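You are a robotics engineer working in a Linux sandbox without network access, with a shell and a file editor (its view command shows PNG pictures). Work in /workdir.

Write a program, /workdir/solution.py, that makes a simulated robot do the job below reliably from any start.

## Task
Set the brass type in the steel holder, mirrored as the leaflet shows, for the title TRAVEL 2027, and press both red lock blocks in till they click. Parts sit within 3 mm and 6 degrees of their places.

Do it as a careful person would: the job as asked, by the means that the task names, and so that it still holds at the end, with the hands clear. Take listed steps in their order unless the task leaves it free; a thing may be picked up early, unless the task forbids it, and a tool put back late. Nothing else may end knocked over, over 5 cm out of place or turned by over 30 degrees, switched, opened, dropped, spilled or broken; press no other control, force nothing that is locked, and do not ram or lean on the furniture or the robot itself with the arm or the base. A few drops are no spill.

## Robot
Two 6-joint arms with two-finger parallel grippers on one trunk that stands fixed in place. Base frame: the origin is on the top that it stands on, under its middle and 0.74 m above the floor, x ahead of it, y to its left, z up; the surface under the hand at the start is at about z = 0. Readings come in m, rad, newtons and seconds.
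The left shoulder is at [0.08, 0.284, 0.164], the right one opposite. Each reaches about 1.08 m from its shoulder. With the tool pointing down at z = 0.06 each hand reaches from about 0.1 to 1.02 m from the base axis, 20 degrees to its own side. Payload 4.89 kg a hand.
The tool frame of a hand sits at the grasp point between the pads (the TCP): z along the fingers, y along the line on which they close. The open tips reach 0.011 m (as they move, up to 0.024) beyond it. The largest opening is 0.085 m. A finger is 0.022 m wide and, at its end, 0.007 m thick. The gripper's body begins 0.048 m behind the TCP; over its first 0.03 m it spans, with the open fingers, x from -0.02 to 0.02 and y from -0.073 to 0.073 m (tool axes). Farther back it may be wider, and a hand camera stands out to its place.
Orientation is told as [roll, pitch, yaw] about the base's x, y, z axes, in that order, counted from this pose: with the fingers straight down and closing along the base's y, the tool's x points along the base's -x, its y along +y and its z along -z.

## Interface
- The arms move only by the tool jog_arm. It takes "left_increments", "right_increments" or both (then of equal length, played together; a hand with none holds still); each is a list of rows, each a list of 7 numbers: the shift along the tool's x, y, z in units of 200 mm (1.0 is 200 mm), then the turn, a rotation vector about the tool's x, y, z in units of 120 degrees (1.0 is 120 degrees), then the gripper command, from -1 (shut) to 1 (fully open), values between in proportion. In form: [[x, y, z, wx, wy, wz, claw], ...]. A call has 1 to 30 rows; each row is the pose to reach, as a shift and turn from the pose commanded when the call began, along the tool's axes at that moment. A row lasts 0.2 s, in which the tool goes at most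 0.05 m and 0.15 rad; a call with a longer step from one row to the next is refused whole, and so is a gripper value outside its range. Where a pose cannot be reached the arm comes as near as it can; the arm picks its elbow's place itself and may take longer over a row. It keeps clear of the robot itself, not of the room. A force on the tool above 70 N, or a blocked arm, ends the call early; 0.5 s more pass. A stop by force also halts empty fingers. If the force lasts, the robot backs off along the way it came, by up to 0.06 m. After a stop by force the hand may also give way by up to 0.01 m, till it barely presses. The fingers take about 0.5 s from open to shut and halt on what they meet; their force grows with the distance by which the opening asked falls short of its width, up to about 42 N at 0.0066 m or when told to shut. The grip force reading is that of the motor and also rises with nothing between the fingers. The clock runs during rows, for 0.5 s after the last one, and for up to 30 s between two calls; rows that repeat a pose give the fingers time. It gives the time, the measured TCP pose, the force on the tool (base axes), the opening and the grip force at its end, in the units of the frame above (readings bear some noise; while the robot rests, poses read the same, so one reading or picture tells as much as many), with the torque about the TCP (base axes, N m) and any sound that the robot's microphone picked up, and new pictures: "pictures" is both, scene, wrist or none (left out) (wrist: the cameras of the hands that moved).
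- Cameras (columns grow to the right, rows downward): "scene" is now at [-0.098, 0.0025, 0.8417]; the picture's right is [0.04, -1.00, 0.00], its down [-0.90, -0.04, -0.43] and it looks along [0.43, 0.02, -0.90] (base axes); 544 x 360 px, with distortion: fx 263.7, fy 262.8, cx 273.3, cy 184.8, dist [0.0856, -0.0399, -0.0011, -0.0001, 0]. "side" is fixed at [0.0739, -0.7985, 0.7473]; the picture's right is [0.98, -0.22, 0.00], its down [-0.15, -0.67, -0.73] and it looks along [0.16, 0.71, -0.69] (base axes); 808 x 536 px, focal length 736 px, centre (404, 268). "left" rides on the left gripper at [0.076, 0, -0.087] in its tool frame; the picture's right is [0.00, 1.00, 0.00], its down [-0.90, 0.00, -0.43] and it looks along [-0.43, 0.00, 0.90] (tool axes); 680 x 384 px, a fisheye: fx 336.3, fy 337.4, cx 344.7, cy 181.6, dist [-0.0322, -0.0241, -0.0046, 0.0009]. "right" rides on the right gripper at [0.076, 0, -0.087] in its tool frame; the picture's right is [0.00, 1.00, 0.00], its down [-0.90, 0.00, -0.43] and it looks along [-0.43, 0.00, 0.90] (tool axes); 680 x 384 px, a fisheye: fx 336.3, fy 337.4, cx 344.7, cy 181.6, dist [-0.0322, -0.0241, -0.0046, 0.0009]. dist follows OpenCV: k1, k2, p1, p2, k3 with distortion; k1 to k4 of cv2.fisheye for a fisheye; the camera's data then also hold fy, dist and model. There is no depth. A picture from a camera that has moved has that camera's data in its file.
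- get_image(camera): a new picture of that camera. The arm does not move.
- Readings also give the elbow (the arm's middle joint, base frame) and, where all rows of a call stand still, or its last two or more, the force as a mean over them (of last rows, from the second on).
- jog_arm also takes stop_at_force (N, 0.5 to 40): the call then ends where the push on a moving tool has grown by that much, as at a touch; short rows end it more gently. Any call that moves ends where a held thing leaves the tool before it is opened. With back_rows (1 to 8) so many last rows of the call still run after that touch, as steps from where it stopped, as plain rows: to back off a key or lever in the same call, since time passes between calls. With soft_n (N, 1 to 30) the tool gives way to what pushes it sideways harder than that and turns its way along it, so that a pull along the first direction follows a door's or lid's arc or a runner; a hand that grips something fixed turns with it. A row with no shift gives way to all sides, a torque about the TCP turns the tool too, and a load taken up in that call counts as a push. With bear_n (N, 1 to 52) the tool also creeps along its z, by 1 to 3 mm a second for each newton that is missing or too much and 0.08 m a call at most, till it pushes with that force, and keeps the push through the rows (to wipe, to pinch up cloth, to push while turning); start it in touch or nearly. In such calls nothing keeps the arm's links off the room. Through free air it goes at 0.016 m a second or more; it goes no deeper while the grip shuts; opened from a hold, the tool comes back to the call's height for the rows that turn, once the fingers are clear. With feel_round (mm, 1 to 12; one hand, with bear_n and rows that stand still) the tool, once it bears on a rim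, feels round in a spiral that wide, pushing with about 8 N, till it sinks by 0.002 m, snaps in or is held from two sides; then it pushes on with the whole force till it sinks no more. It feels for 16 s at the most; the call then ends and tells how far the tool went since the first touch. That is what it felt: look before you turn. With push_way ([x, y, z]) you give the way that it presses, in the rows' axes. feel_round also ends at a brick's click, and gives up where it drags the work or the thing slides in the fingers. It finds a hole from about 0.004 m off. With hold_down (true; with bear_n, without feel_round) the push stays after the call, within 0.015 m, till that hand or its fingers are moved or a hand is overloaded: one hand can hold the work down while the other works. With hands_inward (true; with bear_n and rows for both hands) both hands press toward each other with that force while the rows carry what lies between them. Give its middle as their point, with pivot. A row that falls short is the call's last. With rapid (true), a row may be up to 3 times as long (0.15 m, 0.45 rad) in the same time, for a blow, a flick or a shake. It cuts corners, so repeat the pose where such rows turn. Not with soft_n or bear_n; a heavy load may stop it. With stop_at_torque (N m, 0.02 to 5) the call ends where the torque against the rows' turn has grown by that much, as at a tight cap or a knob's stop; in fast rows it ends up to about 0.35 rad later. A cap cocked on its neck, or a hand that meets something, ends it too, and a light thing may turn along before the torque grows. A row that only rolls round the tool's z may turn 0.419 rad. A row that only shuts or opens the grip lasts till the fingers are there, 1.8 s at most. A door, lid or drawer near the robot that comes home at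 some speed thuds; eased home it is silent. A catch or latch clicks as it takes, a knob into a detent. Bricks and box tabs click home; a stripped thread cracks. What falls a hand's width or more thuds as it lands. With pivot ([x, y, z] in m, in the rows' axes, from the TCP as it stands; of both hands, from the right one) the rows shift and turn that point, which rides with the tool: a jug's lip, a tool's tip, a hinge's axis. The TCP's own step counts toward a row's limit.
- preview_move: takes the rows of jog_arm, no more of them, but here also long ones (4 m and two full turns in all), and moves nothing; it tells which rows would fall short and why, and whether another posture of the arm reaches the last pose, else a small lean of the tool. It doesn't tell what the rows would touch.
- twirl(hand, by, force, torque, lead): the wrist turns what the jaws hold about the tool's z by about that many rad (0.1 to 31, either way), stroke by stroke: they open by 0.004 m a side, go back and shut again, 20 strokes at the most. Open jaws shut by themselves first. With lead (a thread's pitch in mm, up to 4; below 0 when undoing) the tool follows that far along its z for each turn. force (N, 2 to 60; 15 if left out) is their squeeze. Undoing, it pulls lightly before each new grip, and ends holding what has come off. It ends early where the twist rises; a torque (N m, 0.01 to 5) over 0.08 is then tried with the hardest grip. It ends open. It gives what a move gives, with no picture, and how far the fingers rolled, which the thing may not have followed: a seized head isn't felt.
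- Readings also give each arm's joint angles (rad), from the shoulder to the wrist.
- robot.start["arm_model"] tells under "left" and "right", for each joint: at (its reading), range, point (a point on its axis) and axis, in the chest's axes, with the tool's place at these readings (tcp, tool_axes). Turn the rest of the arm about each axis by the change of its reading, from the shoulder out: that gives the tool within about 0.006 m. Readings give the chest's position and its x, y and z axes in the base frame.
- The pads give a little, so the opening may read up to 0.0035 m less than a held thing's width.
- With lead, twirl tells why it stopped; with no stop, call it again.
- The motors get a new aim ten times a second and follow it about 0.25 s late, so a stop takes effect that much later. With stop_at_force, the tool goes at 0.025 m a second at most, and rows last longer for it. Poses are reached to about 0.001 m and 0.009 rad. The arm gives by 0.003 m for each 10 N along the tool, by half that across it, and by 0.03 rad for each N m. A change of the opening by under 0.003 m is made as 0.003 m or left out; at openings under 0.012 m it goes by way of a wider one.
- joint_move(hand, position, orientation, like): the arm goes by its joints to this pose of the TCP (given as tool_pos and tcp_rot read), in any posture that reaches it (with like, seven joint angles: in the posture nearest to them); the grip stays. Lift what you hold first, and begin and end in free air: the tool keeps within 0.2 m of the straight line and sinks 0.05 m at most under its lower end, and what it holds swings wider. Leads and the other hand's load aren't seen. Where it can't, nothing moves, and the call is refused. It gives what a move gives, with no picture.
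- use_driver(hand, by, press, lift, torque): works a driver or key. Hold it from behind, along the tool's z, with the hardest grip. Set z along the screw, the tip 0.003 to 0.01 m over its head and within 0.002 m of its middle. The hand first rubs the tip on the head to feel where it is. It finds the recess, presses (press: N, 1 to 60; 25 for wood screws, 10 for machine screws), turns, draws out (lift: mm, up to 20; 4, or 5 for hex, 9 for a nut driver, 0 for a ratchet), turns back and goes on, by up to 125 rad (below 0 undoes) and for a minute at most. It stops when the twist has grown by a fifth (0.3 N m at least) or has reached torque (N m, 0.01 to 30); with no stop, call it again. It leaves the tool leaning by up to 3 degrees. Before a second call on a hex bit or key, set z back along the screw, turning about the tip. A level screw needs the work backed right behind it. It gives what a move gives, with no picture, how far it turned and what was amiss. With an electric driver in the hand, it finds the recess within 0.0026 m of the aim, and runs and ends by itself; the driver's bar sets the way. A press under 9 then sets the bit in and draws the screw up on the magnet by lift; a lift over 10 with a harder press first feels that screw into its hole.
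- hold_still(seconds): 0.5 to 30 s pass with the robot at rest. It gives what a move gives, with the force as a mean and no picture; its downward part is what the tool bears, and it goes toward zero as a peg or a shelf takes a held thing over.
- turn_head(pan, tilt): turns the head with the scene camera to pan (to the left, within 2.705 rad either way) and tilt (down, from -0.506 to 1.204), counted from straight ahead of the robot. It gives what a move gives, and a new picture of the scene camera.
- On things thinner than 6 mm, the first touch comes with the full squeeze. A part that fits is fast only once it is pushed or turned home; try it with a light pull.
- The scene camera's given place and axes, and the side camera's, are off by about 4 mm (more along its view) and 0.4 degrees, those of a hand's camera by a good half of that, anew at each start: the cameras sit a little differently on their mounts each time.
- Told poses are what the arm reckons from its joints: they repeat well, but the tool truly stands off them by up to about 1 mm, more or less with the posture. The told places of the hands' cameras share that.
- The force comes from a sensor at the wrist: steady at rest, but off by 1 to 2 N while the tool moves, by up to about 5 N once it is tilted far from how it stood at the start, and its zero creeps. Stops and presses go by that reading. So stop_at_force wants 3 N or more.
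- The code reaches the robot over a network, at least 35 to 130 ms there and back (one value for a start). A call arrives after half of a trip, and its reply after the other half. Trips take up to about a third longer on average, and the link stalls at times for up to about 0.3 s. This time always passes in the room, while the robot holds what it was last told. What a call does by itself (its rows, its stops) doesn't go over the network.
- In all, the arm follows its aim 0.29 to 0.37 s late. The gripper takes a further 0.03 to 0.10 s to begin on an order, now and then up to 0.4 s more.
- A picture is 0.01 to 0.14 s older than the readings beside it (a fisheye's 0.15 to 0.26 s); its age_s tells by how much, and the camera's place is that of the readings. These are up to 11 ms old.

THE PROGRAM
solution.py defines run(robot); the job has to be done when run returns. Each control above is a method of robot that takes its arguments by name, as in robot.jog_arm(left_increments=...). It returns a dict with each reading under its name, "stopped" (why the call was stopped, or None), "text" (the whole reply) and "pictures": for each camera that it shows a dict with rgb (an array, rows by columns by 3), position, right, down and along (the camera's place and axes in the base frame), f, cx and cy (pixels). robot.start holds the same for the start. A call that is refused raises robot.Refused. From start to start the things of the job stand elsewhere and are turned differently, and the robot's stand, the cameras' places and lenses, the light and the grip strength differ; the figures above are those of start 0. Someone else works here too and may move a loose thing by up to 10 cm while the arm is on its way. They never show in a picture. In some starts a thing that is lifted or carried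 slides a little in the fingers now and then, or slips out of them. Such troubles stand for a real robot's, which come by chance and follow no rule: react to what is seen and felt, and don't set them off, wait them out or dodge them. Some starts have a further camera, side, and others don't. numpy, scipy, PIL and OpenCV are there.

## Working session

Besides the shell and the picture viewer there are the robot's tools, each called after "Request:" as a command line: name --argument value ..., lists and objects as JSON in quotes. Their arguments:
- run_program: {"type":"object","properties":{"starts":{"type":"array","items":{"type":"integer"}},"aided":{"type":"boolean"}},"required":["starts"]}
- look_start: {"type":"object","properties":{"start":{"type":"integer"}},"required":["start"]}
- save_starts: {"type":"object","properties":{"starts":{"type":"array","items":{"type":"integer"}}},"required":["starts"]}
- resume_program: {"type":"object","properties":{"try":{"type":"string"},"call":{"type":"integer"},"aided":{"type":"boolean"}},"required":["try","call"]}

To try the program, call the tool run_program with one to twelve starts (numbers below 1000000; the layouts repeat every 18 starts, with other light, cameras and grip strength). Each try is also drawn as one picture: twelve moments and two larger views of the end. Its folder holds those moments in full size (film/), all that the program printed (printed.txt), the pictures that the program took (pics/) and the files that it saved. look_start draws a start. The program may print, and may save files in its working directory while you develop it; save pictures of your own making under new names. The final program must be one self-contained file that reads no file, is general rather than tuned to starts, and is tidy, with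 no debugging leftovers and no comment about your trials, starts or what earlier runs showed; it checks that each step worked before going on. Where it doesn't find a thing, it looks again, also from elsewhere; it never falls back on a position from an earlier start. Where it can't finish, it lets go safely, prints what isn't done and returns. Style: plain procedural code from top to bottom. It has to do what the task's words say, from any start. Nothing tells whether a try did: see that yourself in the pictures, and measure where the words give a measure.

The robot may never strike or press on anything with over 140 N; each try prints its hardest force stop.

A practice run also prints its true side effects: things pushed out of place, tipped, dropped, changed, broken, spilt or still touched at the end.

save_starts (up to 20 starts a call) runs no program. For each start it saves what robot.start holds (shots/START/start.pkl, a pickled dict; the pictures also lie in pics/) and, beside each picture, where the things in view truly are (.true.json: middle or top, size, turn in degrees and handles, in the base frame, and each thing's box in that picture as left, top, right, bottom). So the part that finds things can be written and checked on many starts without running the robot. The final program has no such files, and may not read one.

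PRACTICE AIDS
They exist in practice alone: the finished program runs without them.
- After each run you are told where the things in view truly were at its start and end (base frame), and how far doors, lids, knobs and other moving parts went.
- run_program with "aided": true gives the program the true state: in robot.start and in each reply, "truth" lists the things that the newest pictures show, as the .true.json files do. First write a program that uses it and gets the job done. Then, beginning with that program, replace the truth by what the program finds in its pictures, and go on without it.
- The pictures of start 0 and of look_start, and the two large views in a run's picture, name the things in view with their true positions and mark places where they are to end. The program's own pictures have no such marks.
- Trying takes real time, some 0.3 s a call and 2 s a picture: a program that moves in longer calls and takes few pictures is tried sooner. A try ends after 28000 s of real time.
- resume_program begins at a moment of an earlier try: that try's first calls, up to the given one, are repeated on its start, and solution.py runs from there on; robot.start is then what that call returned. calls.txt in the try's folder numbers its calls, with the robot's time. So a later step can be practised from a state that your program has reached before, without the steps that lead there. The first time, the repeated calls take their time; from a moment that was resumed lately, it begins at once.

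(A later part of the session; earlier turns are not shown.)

View /workdir/pics/side.png

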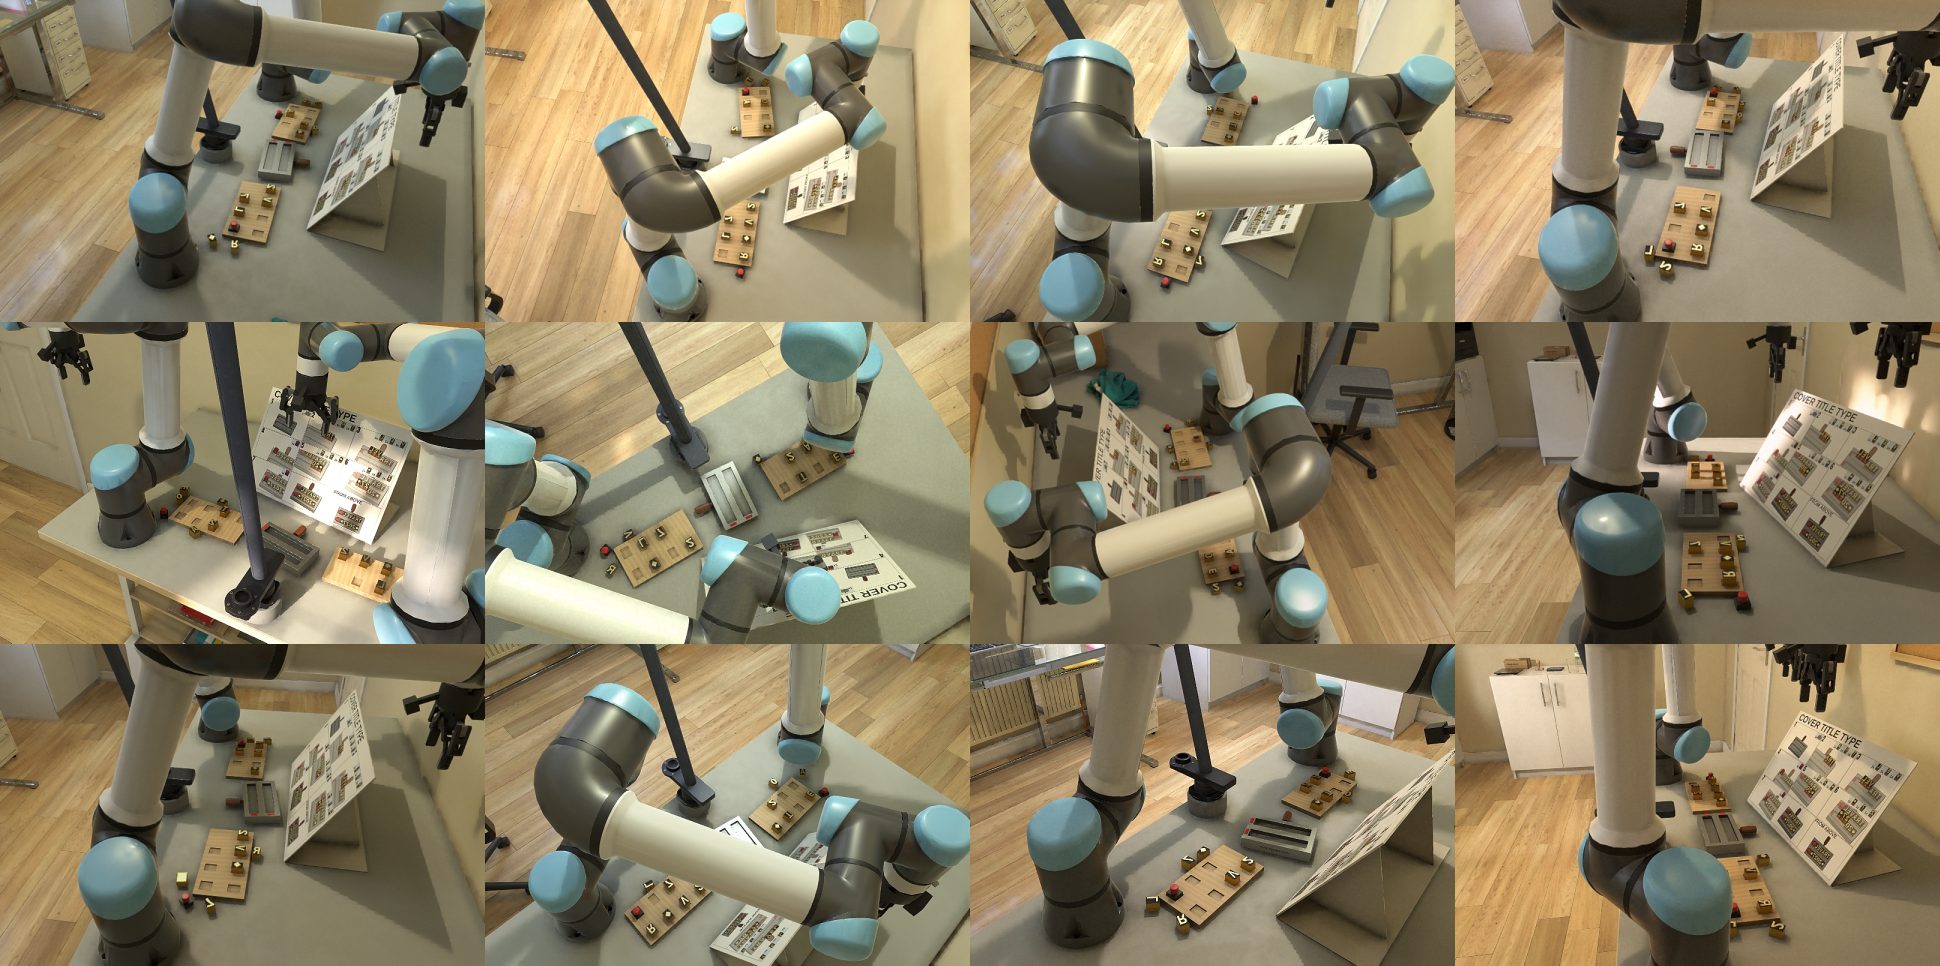

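```bash
cd /workdir; cat > dev/base1.py <<'E'
import numpy as np, cv2, pickle, os, sys, time
from scipy.spatial.transform import Rotation as Rot
DOWN=np.diag([-1.,1.,-1.])
SIDE={'left':1,'right':-1}
S={}
def wrap(a): return (a+np.pi)%(2*np.pi)-np.pi
def Rz(a): return Rot.from_euler('z',a).as_matrix()
def Ry(a): return Rot.from_euler('y',a).as_matrix()
def att(yaw,pitch=0.): return Rz(yaw)@Ry(pitch)@DOWN
def note(r):
    S['r']={**S.get('r',{}),**r}; return r
def pose(h):
    r=S['r']; return np.array(r[h+'_tool_pos']),Rot.from_euler('xyz',r[h+'_tcp_rot']).as_matrix()@DOWN
def base(h): return np.array([0.06,0.42*SIDE[h],0])
def pan(h,p):
    d=p-base(h); rho=np.hypot(d[0],d[1])
    return np.arctan2(d[1],d[0])+SIDE[h]*np.arcsin(min(1,0.134/rho))
def begin(robot):
    S['robot']=robot; note(robot.start)
    for h in SIDE:
        p,R=pose(h); q=S['r'][h+'_joint angles']
        S[h]=dict(p=p,R=R,g=S['r'][h+'_width'],yaw=-SIDE[h]*q[0]+SIDE[h]*q[6],pitch=0.)
def rows_of(h,poses):
    a=S[h]
    return [[float(v) for v in [*(a['R'].T@(p-a['p'])/0.2),*(Rot.from_matrix(a['R'].T@R).as_rotvec()/np.radians(120)),a['g']/0.085*2-1]] for p,R in poses]
def play(h,poses,pic=False,**kw):
    a=S[h]
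    if pic: poses=poses+[poses[-1]]*2
    while poses:
        part,poses=poses[:18],poses[18:]
        if pic and not poses: kw['pictures']='wrist'
        r=note(S['robot'].jog_arm(**{h+'_increments':rows_of(h,part)},**kw))
        a['p'],a['R']=part[-1]
        p,R=pose(h)
        if r['stopped'] or np.linalg.norm(p-a['p'])>0.003:
            print('STOP',h,r['stopped'],np.round(p-a['p'],4),[l for l in r['text'].split('\n')[19:]])
            a['p']=p
            break
    return r
def line(h,p,yaw,pitch=0.,step=0.04):
    a=S[h]; p=np.array(p,float)
    f=pan(h,p-0.242*att(yaw,pitch)[:,2]); yaw=f+wrap(yaw-f)
    n=max(1,int(np.ceil(max(np.linalg.norm(p-a['p'])/step,np.hypot(yaw-a['yaw'],pitch-a['pitch'])/0.14))))
    out=[(a['p']+(p-a['p'])*t,att(a['yaw']+(yaw-a['yaw'])*t,a['pitch']+(pitch-a['pitch'])*t)) for t in np.arange(1,n+1)/n]
    return out,yaw
def go(h,p,yaw,pitch=0.,g=None,step=0.04,**kw):
    a=S[h]
    if g is not None: a['g']=g
    out,yaw=line(h,p,yaw,pitch,step)
    a['yaw'],a['pitch']=yaw,pitch
    return play(h,out,**kw)
def polar(h,f,r,z):
    return base(h)+[r*np.cos(f)+SIDE[h]*0.134*np.sin(f),r*np.sin(f)-SIDE[h]*0.134*np.cos(f),z]
def swing(h,f1,r1,z1,roll1=0.):
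    a=S[h]; f0=-SIDE[h]*S['r'][h+'_joint angles'][0]; f0+=wrap(pan(h,a['p'])-f0)
    r0=np.sqrt(np.sum((a['p']-base(h))[:2]**2)-0.134**2); z0=a['p'][2]; w0=a['yaw']-f0
    n=max(1,int(np.ceil(max(np.linalg.norm([(f1-f0)*np.hypot(max(r0,r1),.134),r1-r0,z1-z0])/0.044,abs(f1+roll1-a['yaw'])/0.14))))
    out=[(polar(h,f0+(f1-f0)*t,r0+(r1-r0)*t,z0+(z1-z0)*t),att(f0+w0+(f1+roll1-f0-w0)*t)) for t in np.arange(1,n+1)/n]
    a['yaw']=f1+roll1
    return play(h,out)
def park(h):
    a=S[h]
    go(h,[a['p'][0],a['p'][1],max(0.36,a['p'][2])],a['yaw'])
    swing(h,pan(h,a['p']),0.35,0.5)
    swing(h,SIDE[h]*2.88,0.35,0.5)
def unpark(h):
    swing(h,-SIDE[h]*0.7,0.35,0.5)
def save(name):
    pickle.dump(S['r'],open(name+'.pkl','wb'))
E
cat dev/base1.py > solution.py; cat >> solution.py <<'E'
def prev(h,p,yaw,pitch=0):
    hi,y=line(h,[p[0],p[1],0.1],yaw,pitch)
    poses=[hi[len(hi)//3],hi[2*len(hi)//3],hi[-1],(np.array(p),att(yaw,pitch))]
    t=time.time()
    r=S['robot'].preview_move(**{h+'_increments':rows_of(h,poses)})
    print(p,round(np.degrees(yaw)),r['text'],round(time.time()-t,1))
    return r
def run(robot):
    begin(robot)
    park('left'); print(S['r']['left_joint angles'],S['r']['clock'])
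    robot.get_image(camera='scene');robot.get_image(camera='side')
    h='right'
    a=S[h]
    go(h,[a['p'][0],a['p'][1],0.36],0)
    go(h,[0.22,0,0.36],0)
    go(h,[0.22,0.28,0.15],np.pi/2,g=0.033,pic=True)
    for yaw in range(-90,250,30):
        r=prev(h,[0.148,0.363,0.037],np.radians(yaw))
    print({k:v for k,v in r.items()})
    for p in [[0.1,0.27,0.035],[0.1,0.14,0.035],[0.05,0.2,0.035]]:
        prev(h,p,np.pi/2);prev(h,p,0)
    go(h,[0.22,0.0,0.15],np.pi/2,pic=True)
    for x in [0.2,0.18,0.16,0.14,0.12,0.1]:
        for yaw in [0,np.pi/2,np.pi]: prev(h,[x,0,0.053],yaw)
    go(h,[0.22,-0.2,0.15],0,pic=True)
    for p in [[0.221,-0.278,0.045],[0.159,-0.226,0.045],[0.12,-0.2,0.035],[0.25,-0.33,0.035]]:
        for yaw in [0,np.pi/2,-np.pi/2]: prev(h,p,yaw)
    robot.get_image(camera='scene');robot.get_image(camera='side')
E
```

```text
(no output)
```

Request:
run_program --starts '[3]' --aided true

```text
start 3: the program crashed; ended at 0 s after 1 calls; force stops 0; side effects: none; picture: runs/006_start3/film.png
truly, at the start (base frame, m): steel type holder middle [0.184, 0.005, 0.015], turned -5.0 degrees; letter t type middle [0.148, 0.363, 0.012], turned 64.0 degrees; letter r type middle [0.221, -0.278, 0.02], turned -90.0 degrees; letter a type middle [0.154, 0.259, 0.02], turned -78.0 degrees; letter v type middle [0.221, -0.174, 0.02], turned -90.0 degrees; letter e type middle [0.209, 0.368, 0.012], turned -116.0 degrees; letter l type middle [0.159, -0.226, 0.02], turned -90.0 degrees; diamond type middle [0.221, -0.226, 0.02], turned -90.0 degrees; figure two type middle [0.127, 0.149, 0.012], turned 96.0 degrees; figure nought type middle [0.215, 0.272, 0.02], turned -78.0 degrees; figure two type middle [0.221, -0.122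, 0.02], turned -90.0 degrees; figure seven type middle [0.159, -0.174, 0.02], turned -90.0 degrees; diamond type middle [0.236, 0.17, 0.02], turned -78.0 degrees; red lock block middle [0.143, 0.31, 0.021], turned -78.0 degrees; red lock block middle [0.218, -0.324, 0.013], turned -16.0 degrees; type leaflet middle [0.429, 0.053, 0.133], turned -92.0 degrees
truly, at the end (base frame, m): steel type holder middle [0.184, 0.005, 0.015], turned -5.0 degrees; letter t type middle [0.148, 0.363, 0.012], turned 64.0 degrees; letter r type middle [0.221, -0.278, 0.02], turned -90.0 degrees; letter a type middle [0.154, 0.259, 0.02], turned -78.0 degrees; letter v type middle [0.221, -0.174, 0.02], turned -90.0 degrees; letter e type middle [0.209, 0.368, 0.012], turned -116.0 degrees; letter l type middle [0.159, -0.226, 0.02], turned -90.0 degrees; diamond type middle [0.221, -0.226, 0.02], turned -90.0 degrees; figure two type middle [0.127, 0.149, 0.012], turned 96.0 degrees; figure nought type middle [0.215, 0.272, 0.02], turned -78.0 degrees; figure two type middle [0.221, -0.122, 0.02], turned -90.0 degrees; figure seven type middle [0.159, -0.174, 0.02], turned -90.0 degrees; diamond type middle [0.236, 0.17, 0.02], turned -78.0 degrees; red lock block middle [0.143, 0.31, 0.021], turned -78.0 degrees; red lock block middle [0.218, -0.324, 0.013], turned -16.0 degrees; type leaflet middle [0.429, 0.053, 0.133], turned -92.0 degrees
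Traceback (most recent call last):
  File "solution.py", line 79, in run
    park('left'); print(S['r']['left_joint angles'],S['r']['clock'])
    ~~~~^^^^^^^^
  File "solution.py", line 63, in park
    go(h,[a['p'][0],a['p'][1],max(0.36,a['p'][2])],a['yaw'])
    ~~^^^^^^^^^^^^^^^^^^^^^^^^^^^^^^^^^^^^^^^^^^^^^^^^^^^^^^
  File "solution.py", line 51, in go
    return play(h,out,**kw)
  File "solution.py", line 32, in play
    r=note(S['robot'].jog_arm(**{h+'_increments':rows_of(h,part)},**kw))
           ~~~~~~~~~~~~~~~~~~^^^^^^^^^^^^^^^^^^^^^^^^^^^^^^^^^^^^^^^^^^
Refused: 1.0070588235294116 is not a number from -1 to 1
```

```bash
cd /workdir; cat runs/006_start3/printed.txt | cut -c1-420; ls runs/006_start3/pics
```

```text
Traceback (most recent call last):
  File "solution.py", line 79, in run
    park('left'); print(S['r']['left_joint angles'],S['r']['clock'])
    ~~~~^^^^^^^^
  File "solution.py", line 63, in park
    go(h,[a['p'][0],a['p'][1],max(0.36,a['p'][2])],a['yaw'])
    ~~^^^^^^^^^^^^^^^^^^^^^^^^^^^^^^^^^^^^^^^^^^^^^^^^^^^^^^
  File "solution.py", line 51, in go
    return play(h,out,**kw)
  File "solution.py", line 32, in play
    r=note(S['robot'].jog_arm(**{h+'_increments':rows_of(h,part)},**kw))
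           ~~~~~~~~~~~~~~~~~~^^^^^^^^^^^^^^^^^^^^^^^^^^^^^^^^^^^^^^^^^^
Refused: 1.0070588235294116 is not a number from -1 to 1
000_left.json
000_left.png
000_right.json
000_right.png
000_scene.json
000_scene.png
000_side.json
000_side.png
```

```bash
cd /workdir; sed -i "s/g=S\['r'\]\[h+'_width'\]/g=0.085/" dev/base1.py solution.py
```

```text
(no output)
```

Request:
run_program --starts '[3]' --aided true

```text
start 3: the program ran to its end; ended at 21 s after 60 calls; force stops 0; side effects: none; picture: runs/007_start3/film.png
truly, at the start (base frame, m): steel type holder middle [0.184, 0.005, 0.015], turned -5.0 degrees; letter t type middle [0.148, 0.363, 0.012], turned 64.0 degrees; letter r type middle [0.221, -0.278, 0.02], turned -90.0 degrees; letter a type middle [0.154, 0.259, 0.02], turned -78.0 degrees; letter v type middle [0.221, -0.174, 0.02], turned -90.0 degrees; letter e type middle [0.209, 0.368, 0.012], turned -116.0 degrees; letter l type middle [0.159, -0.226, 0.02], turned -90.0 degrees; diamond type middle [0.221, -0.226, 0.02], turned -90.0 degrees; figure two type middle [0.127, 0.149, 0.012], turned 96.0 degrees; figure nought type middle [0.215, 0.272, 0.02], turned -78.0 degrees; figure two type middle [0.221, -0.122, 0.02], turned -90.0 degrees; figure seven type middle [0.159, -0.174, 0.02], turned -90.0 degrees; diamond type middle [0.236, 0.17, 0.02], turned -78.0 degrees; red lock block middle [0.143, 0.31, 0.021], turned -78.0 degrees; red lock block middle [0.218, -0.324, 0.013], turned -16.0 degrees; type leaflet middle [0.429, 0.053, 0.133], turned -92.0 degrees
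truly, at the end (base frame, m): steel type holder middle [0.184, 0.005, 0.015], turned -5.0 degrees; letter t type middle [0.148, 0.363, 0.012], turned 64.0 degrees; letter r type middle [0.221, -0.278, 0.02], turned -90.0 degrees; letter a type middle [0.154, 0.259, 0.02], turned -78.0 degrees; letter v type middle [0.221, -0.174, 0.02], turned -90.0 degrees; letter e type middle [0.209, 0.368, 0.012], turned -116.0 degrees; letter l type middle [0.159, -0.226, 0.02], turned -90.0 degrees; diamond type middle [0.221, -0.226, 0.02], turned -90.0 degrees; figure two type middle [0.127, 0.149, 0.012], turned 96.0 degrees; figure nought type middle [0.215, 0.272, 0.02], turned -78.0 degrees; figure two type middle [0.221, -0.122, 0.02], turned -90.0 degrees; figure seven type middle [0.159, -0.174, 0.02], turned -90.0 degrees; diamond type middle [0.236, 0.17, 0.02], turned -78.0 degrees; red lock block middle [0.143, 0.31, 0.021], turned -78.0 degrees; red lock block middle [0.218, -0.324, 0.013], turned -16.0 degrees; right type case middle [0.19, -0.2, 0.006], turned -90.0 degrees
re reaches the last pose from here; it does with the tool turned by [0.0, 0.262, 0.0] rad about the base axes) 0.1
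[0.159, -0.226, 0.045] 0 right hand would fall short: row 4 (row 4: the arm would meet the robot's body; short by 0.041 m and 0.0 rad; no clear posture reaches the last pose from here; it does with the tool turned by [-0.262, 0.0, 0.0] rad about the base axes) 0.1
[0.159, -0.226, 0.045] 90 right hand would fall short: row 4 (row 4: the arm would meet the robot's body; short by 0.015 m and 0.0 rad; no clear posture reaches the last pose from here; it does with the tool turned by [0.0, -0.262, 0.0] rad about the base axes) 0.1
[0.159, -0.226, 0.045] -90 right hand would fall short: row 4 (row 4: the arm would meet the robot's body; short by 0.015 m and 0.0 rad; no clear posture reaches the last pose from here; it does with the tool turned by [0.0, 0.262, 0.0] rad about the base axes) 0.1
[0.12, -0.2, 0.035] 0 right hand would fall short: row 4 (row 4: the arm would meet the robot's body; short by 0.016 m and 0.0 rad; no clear posture reaches the last pose from here; it does with the tool turned by [-0.262, 0.0, 0.0] rad about the base axes) 0.1
[0.12, -0.2, 0.035] 90 right hand would fall short: row 4 (row 4: the arm would meet the robot's body; short by 0.016 m and 0.0 rad; no clear posture reaches the last pose from here; it does with the tool turned by [-0.192, -0.192, 0.0] rad about the base axes) 0.1
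[0.12, -0.2, 0.035] -90 right hand would fall short: row 4 (row 4: the arm would meet the robot's body; short by 0.016 m and 0.0 rad; no clear posture reaches the last pose from here; it does with the tool turned by [0.0, 0.262, 0.0] rad about the base axes) 0.1
[0.25, -0.33, 0.035] 0 right hand would fall short: row 3, 4 (row 3: the arm would meet the robot's body; short by 0.027 m and 0.0 rad; no clear posture reaches the last pose from here; it does with the tool turned by [-0.192, 0.192, 0.0] rad about the base axes) 0.1
[0.25, -0.33, 0.035] 90 right hand would fall short: row 4 (row 4: the arm would meet the robot's body; short by 0.03 m and 0.0 rad; no clear posture reaches the last pose from here; it does with the tool turned by [-0.192, -0.192, 0.0] rad about the base axes) 0.1
[0.25, -0.33, 0.035] -90 right hand would fall short: row 4 (row 4: the arm would meet the robot's body; short by 0.03 m and 0.0 rad; no clear posture reaches the last pose from here; it does with the tool turned by [0.0, 0.262, 0.0] rad about the base axes) 0.1
```

```bash
cd /workdir; cat runs/007_start3/printed.txt | cut -c1-420; ls runs/007_start3/pics
```

```text
[-2.88, -0.25, 0.0, 1.382, 1.133, 1.571, 0.0] 7.2
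[0.148, 0.363, 0.037] -90 right hand would fall short: row 2, 3, 4 (row 2: the arm would meet the other arm; short by 0.012 m and 0.314 rad; no clear posture reaches the last pose from here) 0.3
[0.148, 0.363, 0.037] -60 right hand would fall short: row 2, 3, 4 (row 2: the arm would meet the other arm; short by 0.002 m and 0.052 rad; no clear posture reaches the last pose from here) 0.2
[0.148, 0.363, 0.037] -30 right hand would fall short: row 3, 4 (row 3: the arm would meet the other arm; short by 0.029 m and 0.506 rad; no clear posture reaches the last pose from here) 0.1
[0.148, 0.363, 0.037] 0 right hand would fall short: row 2, 3, 4 (row 2: the arm would meet the other arm; short by 0.011 m and 0.14 rad; no clear posture reaches the last pose from here) 0.1
[0.148, 0.363, 0.037] 30 right hand would fall short: row 2, 3, 4 (row 2: the arm would meet the other arm; short by 0.011 m and 0.105 rad; no clear posture reaches the last pose from here) 0.1
[0.148, 0.363, 0.037] 60 right hand would fall short: row 2, 3, 4 (row 2: the arm would meet the other arm; short by 0.009 m and 0.035 rad; no clear posture reaches the last pose from here) 0.1
[0.148, 0.363, 0.037] 90 right hand would fall short: row 3, 4 (row 3: the arm would meet the other arm; short by 0.026 m and 0.0 rad; no clear posture reaches the last pose from here) 0.1
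[0.148, 0.363, 0.037] 120 right hand would fall short: row 3, 4 (row 3: the arm would meet the other arm; short by 0.028 m and 0.122 rad; no clear posture reaches the last pose from here) 0.1
[0.148, 0.363, 0.037] 150 right hand would fall short: row 3, 4 (row 3: the arm would meet the other arm; short by 0.025 m and 0.227 rad; no clear posture reaches the last pose from here) 0.1
[0.148, 0.363, 0.037] 180 right hand would fall short: row 3, 4 (row 3: the arm would meet the other arm; short by 0.027 m and 0.349 rad; no clear posture reaches the last pose from here) 0.1
[0.148, 0.363, 0.037] 210 right hand would fall short: row 3, 4 (row 3: the arm would meet the other arm; short by 0.024 m and 0.419 rad; no clear posture reaches the last pose from here) 0.1
[0.148, 0.363, 0.037] 240 right hand would fall short: row 3, 4 (row 3: the arm would meet the other arm; short by 0.035 m and 0.75 rad; no clear posture reaches the last pose from here) 0.2
{'stopped': None, 'text': 'right hand would fall short: row 3, 4 (row 3: the arm would meet the other arm; short by 0.035 m and 0.75 rad; no clear posture reaches the last pose from here)', 'right hand would fall short': 'row 3, 4 (row 3: the arm would meet the other arm; short by 0.035 m and 0.75 rad; no clear posture reaches the last pose from here)', 'truth': [{'name': 'steel type holder', 'centre': [0.184, 0.005,
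[0.1, 0.27, 0.035] 90 every row is in reach 0.1
[0.1, 0.27, 0.035] 0 every row is in reach 0.1
[0.1, 0.14, 0.035] 90 every row is in reach 0.1
[0.1, 0.14, 0.035] 0 every row is in reach 0.1
[0.05, 0.2, 0.035] 90 every row is in reach 0.1
[0.05, 0.2, 0.035] 0 every row is in reach 0.1
[0.2, 0, 0.053] 0 every row is in reach 0.1
[0.2, 0, 0.053] 90 every row is in reach 0.1
[0.2, 0, 0.053] 180 every row is in reach 0.1
[0.18, 0, 0.053] 0 every row is in reach 0.1
[0.18, 0, 0.053] 90 every row is in reach 0.1
[0.18, 0, 0.053] 180 every row is in reach 0.1
[0.16, 0, 0.053] 0 every row is in reach 0.1
[0.16, 0, 0.053] 90 every row is in reach 0.1
[0.16, 0, 0.053] 180 every row is in reach 0.1
[0.14, 0, 0.053] 0 every row is in reach 0.1
[0.14, 0, 0.053] 90 every row is in reach 0.1
[0.14, 0, 0.053] 180 every row is in reach 0.1
[0.12, 0, 0.053] 0 every row is in reach 0.1
[0.12, 0, 0.053] 90 every row is in reach 0.1
[0.12, 0, 0.053] 180 every row is in reach 0.1
[0.1, 0, 0.053] 0 right hand would fall short: row 4 (row 4: the arm would meet the robot's body; short by 0.009 m and 0.0 rad; no clear posture reaches the last pose from here; it does with the tool turned by [-0.262, 0.0, 0.0] rad about the base axes) 0.1
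[0.1, 0, 0.053] 90 every row is in reach 0.1
[0.1, 0, 0.053] 180 every row is in reach 0.1
[0.221, -0.278, 0.045] 0 right hand would fall short: row 2, 3, 4 (row 2: the arm would meet the robot's body; short by 0.008 m and 0.0 rad; no clear posture reaches the last pose from here; it does with the tool turned by [-0.262, 0.0, 0.0] rad about the base axes) 0.2
[0.221, -0.278, 0.045] 90 right hand would fall short: row 4 (row 4: the arm would meet the robot's body; short by 0.017 m and 0.0 rad; no clear posture reaches the last pose from here; it does with the tool turned by [0.0, -0.262, 0.0] rad about the base axes) 0.1
[0.221, -0.278, 0.045] -90 right hand would fall short: row 4 (row 4: the arm would meet the robot's body; short by 0.017 m and 0.0 rad; no clear posture reaches the last pose from here; it does with the tool turned by [0.0, 0.262, 0.0] rad about the base axes) 0.1
[0.159, -0.226, 0.045] 0 right hand would fall short: row 4 (row 4: the arm would meet the robot's body; short by 0.041 m and 0.0 rad; no clear posture reaches the last pose from here; it does with the tool turned by [-0.262, 0.0, 0.0] rad about the base axes) 0.1
[0.159, -0.226, 0.045] 90 right hand would fall short: row 4 (row 4: the arm would meet the robot's body; short by 0.015 m and 0.0 rad; no clear posture reaches the last pose from here; it does with the tool turned by [0.0, -0.262, 0.0] rad about the base axes) 0.1
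[0.159, -0.226, 0.045] -90 right hand would fall short: row 4 (row 4: the arm would meet the robot's body; short by 0.015 m and 0.0 rad; no clear posture reaches the last pose from here; it does with the tool turned by [0.0, 0.262, 0.0] rad about the base axes) 0.1
[0.12, -0.2, 0.035] 0 right hand would fall short: row 4 (row 4: the arm would meet the robot's body; short by 0.016 m and 0.0 rad; no clear posture reaches the last pose from here; it does with the tool turned by [-0.262, 0.0, 0.0] rad about the base axes) 0.1
[0.12, -0.2, 0.035] 90 right hand would fall short: row 4 (row 4: the arm would meet the robot's body; short by 0.016 m and 0.0 rad; no clear posture reaches the last pose from here; it does with the tool turned by [-0.192, -0.192, 0.0] rad about the base axes) 0.1
[0.12, -0.2, 0.035] -90 right hand would fall short: row 4 (row 4: the arm would meet the robot's body; short by 0.016 m and 0.0 rad; no clear posture reaches the last pose from here; it does with the tool turned by [0.0, 0.262, 0.0] rad about the base axes) 0.1
[0.25, -0.33, 0.035] 0 right hand would fall short: row 3, 4 (row 3: the arm would meet the robot's body; short by 0.027 m and 0.0 rad; no clear posture reaches the last pose from here; it does with the tool turned by [-0.192, 0.192, 0.0] rad about the base axes) 0.1
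[0.25, -0.33, 0.035] 90 right hand would fall short: row 4 (row 4: the arm would meet the robot's body; short by 0.03 m and 0.0 rad; no clear posture reaches the last pose from here; it does with the tool turned by [-0.192, -0.192, 0.0] rad about the base axes) 0.1
[0.25, -0.33, 0.035] -90 right hand would fall short: row 4 (row 4: the arm would meet the robot's body; short by 0.03 m and 0.0 rad; no clear posture reaches the last pose from here; it does with the tool turned by [0.0, 0.262, 0.0] rad about the base axes) 0.1
000_left.json
000_left.png
000_right.json
000_right.png
000_scene.json
000_scene.png
000_side.json
000_side.png
005_scene.json
005_scene.png
006_side.json
006_side.png
009_right.json
009_right.png
029_right.json
029_right.png
048_right.json
048_right.png
062_scene.json
062_scene.png
063_side.json
063_side.png
```

```bash
cd /workdir; cat dev/base1.py > solution.py; cat >> solution.py <<'E'
def Rx(a): return Rot.from_euler('x',a).as_matrix()
def ok(h,poses):
    r=S['robot'].preview_move(**{h+'_increments':rows_of(h,poses)})
    return 'every row' in r['text'], r['text']
def limit(h,c,th,z,R,yaw,lo=0.05,hi=0.24):
    d=np.array([np.cos(th),np.sin(th),0]); up=np.array([0,0,z])
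    far=np.array([0.25,0.2,0.12])
    mid,_=line(h,far,yaw)
    pre=[mid[len(mid)//2],mid[-1],(c+d*hi+up,R)]
    g,t=ok(h,pre)
    if not g: return -1
    for i in range(7):
        m=(lo+hi)/2
        g,t=ok(h,pre+[(c+d*m+up,R)])
        if g: hi=m
        else: lo=m
    return hi
def run(robot):
    begin(robot)
    park('left')
    h='right'
    a=S[h]
    go(h,[a['p'][0],a['p'][1],0.36],0)
    go(h,[0.22,0,0.36],0)
    go(h,[0.25,0.2,0.12],1.2,g=0.033)
    D=[]
    for f in [2.88,2.4,-1.0]:
        swing('left',f,0.35,0.6 if f<0 else 0.5)
        print('other',S['r']['left_joint angles'])
        for th in [0,-30,-60,-90]:
            L=[]
            for rel in ([0,45,90,135,180,225,270,315] if f>2.8 else [90,180]):
                yaw=np.radians(th+rel)
                L.append(round(1000*limit(h,base('left'),np.radians(th),0.037,att(yaw),yaw)))
            print('dir',th,L)
        if f>2.8:
            th=np.radians(-33)
            for z in [0.037,0.06,0.1,0.15,0.2]:
                print('z',z,[round(1000*limit(h,base('left'),th,z,att(th+np.radians(rel)),th+np.radians(rel))) for rel in (0,90,180)])
            for tilt in [10,20,30,40,50]:
                T=Rot.from_rotvec(np.radians(tilt)*np.array([-np.sin(th),np.cos(th),0])).as_matrix()
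                print('tilt',tilt,[round(1000*limit(h,base('left'),th,0.037,T@att(th+np.radians(rel)),th+np.radians(rel),hi=0.18)) for rel in (0,90,135,180)])
            for g in [0.085,0.0,0.02,0.033]:
                go(h,[0.25,0.2,0.12],1.2,g=g)
                print('g',g,[round(1000*limit(h,base('left'),th,0.037,att(th+np.radians(rel)),th+np.radians(rel))) for rel in (0,90,180)])
E
```

```text
(no output)
```

Request:
run_program --starts '[3]' --aided true

```text
start 3: the program ran to its end; ended at 53 s after 767 calls; force stops 0; side effects: none; picture: runs/008_start3/film.png
truly, at the start (base frame, m): steel type holder middle [0.184, 0.005, 0.015], turned -5.0 degrees; letter t type middle [0.148, 0.363, 0.012], turned 64.0 degrees; letter r type middle [0.221, -0.278, 0.02], turned -90.0 degrees; letter a type middle [0.154, 0.259, 0.02], turned -78.0 degrees; letter v type middle [0.221, -0.174, 0.02], turned -90.0 degrees; letter e type middle [0.209, 0.368, 0.012], turned -116.0 degrees; letter l type middle [0.159, -0.226, 0.02], turned -90.0 degrees; diamond type middle [0.221, -0.226, 0.02], turned -90.0 degrees; figure two type middle [0.127, 0.149, 0.012], turned 96.0 degrees; figure nought type middle [0.215, 0.272, 0.02], turned -78.0 degrees; figure two type middle [0.221, -0.122, 0.02], turned -90.0 degrees; figure seven type middle [0.159, -0.174, 0.02], turned -90.0 degrees; diamond type middle [0.236, 0.17, 0.02], turned -78.0 degrees; red lock block middle [0.143, 0.31, 0.021], turned -78.0 degrees; red lock block middle [0.218, -0.324, 0.013], turned -16.0 degrees; type leaflet middle [0.429, 0.053, 0.133], turned -92.0 degrees
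truly, at the end (base frame, m): steel type holder middle [0.184, 0.005, 0.015], turned -5.0 degrees; letter t type middle [0.148, 0.363, 0.012], turned 64.0 degrees; letter r type middle [0.221, -0.278, 0.02], turned -90.0 degrees; letter a type middle [0.154, 0.259, 0.02], turned -78.0 degrees; letter v type middle [0.221, -0.174, 0.02], turned -90.0 degrees; letter e type middle [0.209, 0.368, 0.012], turned -116.0 degrees; letter l type middle [0.159, -0.226, 0.02], turned -90.0 degrees; diamond type middle [0.221, -0.226, 0.02], turned -90.0 degrees; figure two type middle [0.127, 0.149, 0.012], turned 96.0 degrees; figure nought type middle [0.215, 0.272, 0.02], turned -78.0 degrees; figure two type middle [0.221, -0.122, 0.02], turned -90.0 degrees; figure seven type middle [0.159, -0.174, 0.02], turned -90.0 degrees; diamond type middle [0.236, 0.17, 0.02], turned -78.0 degrees; red lock block middle [0.143, 0.31, 0.021], turned -78.0 degrees; red lock block middle [0.218, -0.324, 0.013], turned -16.0 degrees; left type case middle [0.19, 0.24, 0.006], turned -78.0 degrees
other [-2.88, -0.251, 0.0, 1.386, 1.136, 1.573, -0.002]
dir 0 [178, 144, 152, 139, 139, 144, 152, 148]
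dir -30 [173, 133, 148, 144, 132, 133, -1000, 144]
dir -60 [172, 142, 154, 133, 130, 142, 154, 173]
dir -90 [172, 136, 151, 145, 129, 136, 151, 145]
z 0.037 [173, 151, 132]
z 0.06 [173, 144, 132]
z 0.1 [169, 144, 129]
z 0.15 [144, 132, 109]
z 0.2 [87, 109, 87]
tilt 10 [155, 141, 135, 112]
tilt 20 [132, 132, 129, 111]
tilt 30 [112, 130, 128, 112]
tilt 40 [115, 130, 131, 115]
tilt 50 [120, 130, 130, 120]
g 0.085 [173, 170, 132]
g 0.0 [173, 139, 132]
g 0.02 [173, 146, 132]
g 0.033 [173, 149, 132]
other [-2.398, -0.248, 0.0, 1.381, 1.131, 1.573, 0.003]
dir 0 [181, 179]
dir -30 [148, 136]
dir -60 [154, 132]
dir -90 [151, 130]
other [1.002, -0.113, 0.0, 0.972, 0.862, 1.574, 0.005]
dir 0 [152, 139]
dir -30 [148, 132]
dir -60 [154, 135]
dir -90 [166, 141]
```

```bash
cd /workdir; cat dev/base1.py > solution.py; cat >> solution.py <<'E'
def run(robot):
    begin(robot)
    T={}
    for t in robot.start['truth']: T[(t['name'],tuple(t['centre']))]=t
    T=list(T.values()); print(len(T))
    D=[]
    def shot(h,tag,*a,**k):
        r=go(h,*a,pic=True,**k)
        D.append(dict(tag=tag,hand=h,pic=r['pictures'][h],pose=pose(h),truth=r['truth'],g=S[h]['g']))
    hd=[t for t in T if 'holder' in t['name']][0]
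    y=np.radians(hd['yaw']); c=np.array(hd['centre'])-0.025*np.array([-np.sin(y),np.cos(y),0])
    park('left')
    for h in ['right','left']:
        a=S[h]; s=-SIDE[h]
        if h=='right':
            go(h,[a['p'][0],a['p'][1],0.38],a['yaw']); swing(h,0.7,0.35,0.5)
        else: unpark(h)
        go(h,[0.22,0.05*s,0.3],s*np.pi/2)
        for k,yy in enumerate([0.04,0.16,0.28,0.40]):
            shot(h,'survey',[0.22,s*yy,0.135],s*np.pi/2)
        go(h,[0.24,0.2*s,0.13],s*np.pi/2)
        for t in T:
            p=np.array(t['centre'])
            if ('type' in t['name'][-4:] or 'lock' in t['name']) and (p[1]-c[1])*s>0 and (p[2]<0.015 or np.random.rand()<0.3):
                d=p-base('left' if h=='right' else 'right'); d[2]=0; rho=np.linalg.norm(d)
                if rho<0.19:
                    yaw=np.arctan2(-d[1],-d[0]); q=p+d/rho*max(0,0.15-rho)
                    go(h,[0.25,0.27*s,0.12],yaw)
                else:
                    yaw=np.radians(t['yaw']); q=p
                    if np.cos(yaw-s*1.0)<0: yaw+=np.pi
                    go(h,[0.24,0.2*s,0.13],yaw)
                shot(h,'near',[q[0],q[1],p[2]+0.0115+0.045],yaw,g=0.036)
                go(h,[0.25,0.25*s,0.13],yaw)
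        f=pan(h,c)
        for k,(dy,z) in enumerate([(-2.3,0.15),(-0.8,0.085),(0.8,0.15),(2.3,0.085)]):
            yaw=f+dy; back=0.076-(z+0.059)*0.28
            if k==0: go(h,[c[0],c[1],0.15],f)
            shot(h,'calib',[c[0]+back*np.cos(yaw),c[1]+back*np.sin(yaw),z],yaw,g=0.085)
        if h=='right': park(h)
    pickle.dump(dict(D=D,T=T),open('data.pkl','wb'))
E
```

```text
(no output)
```

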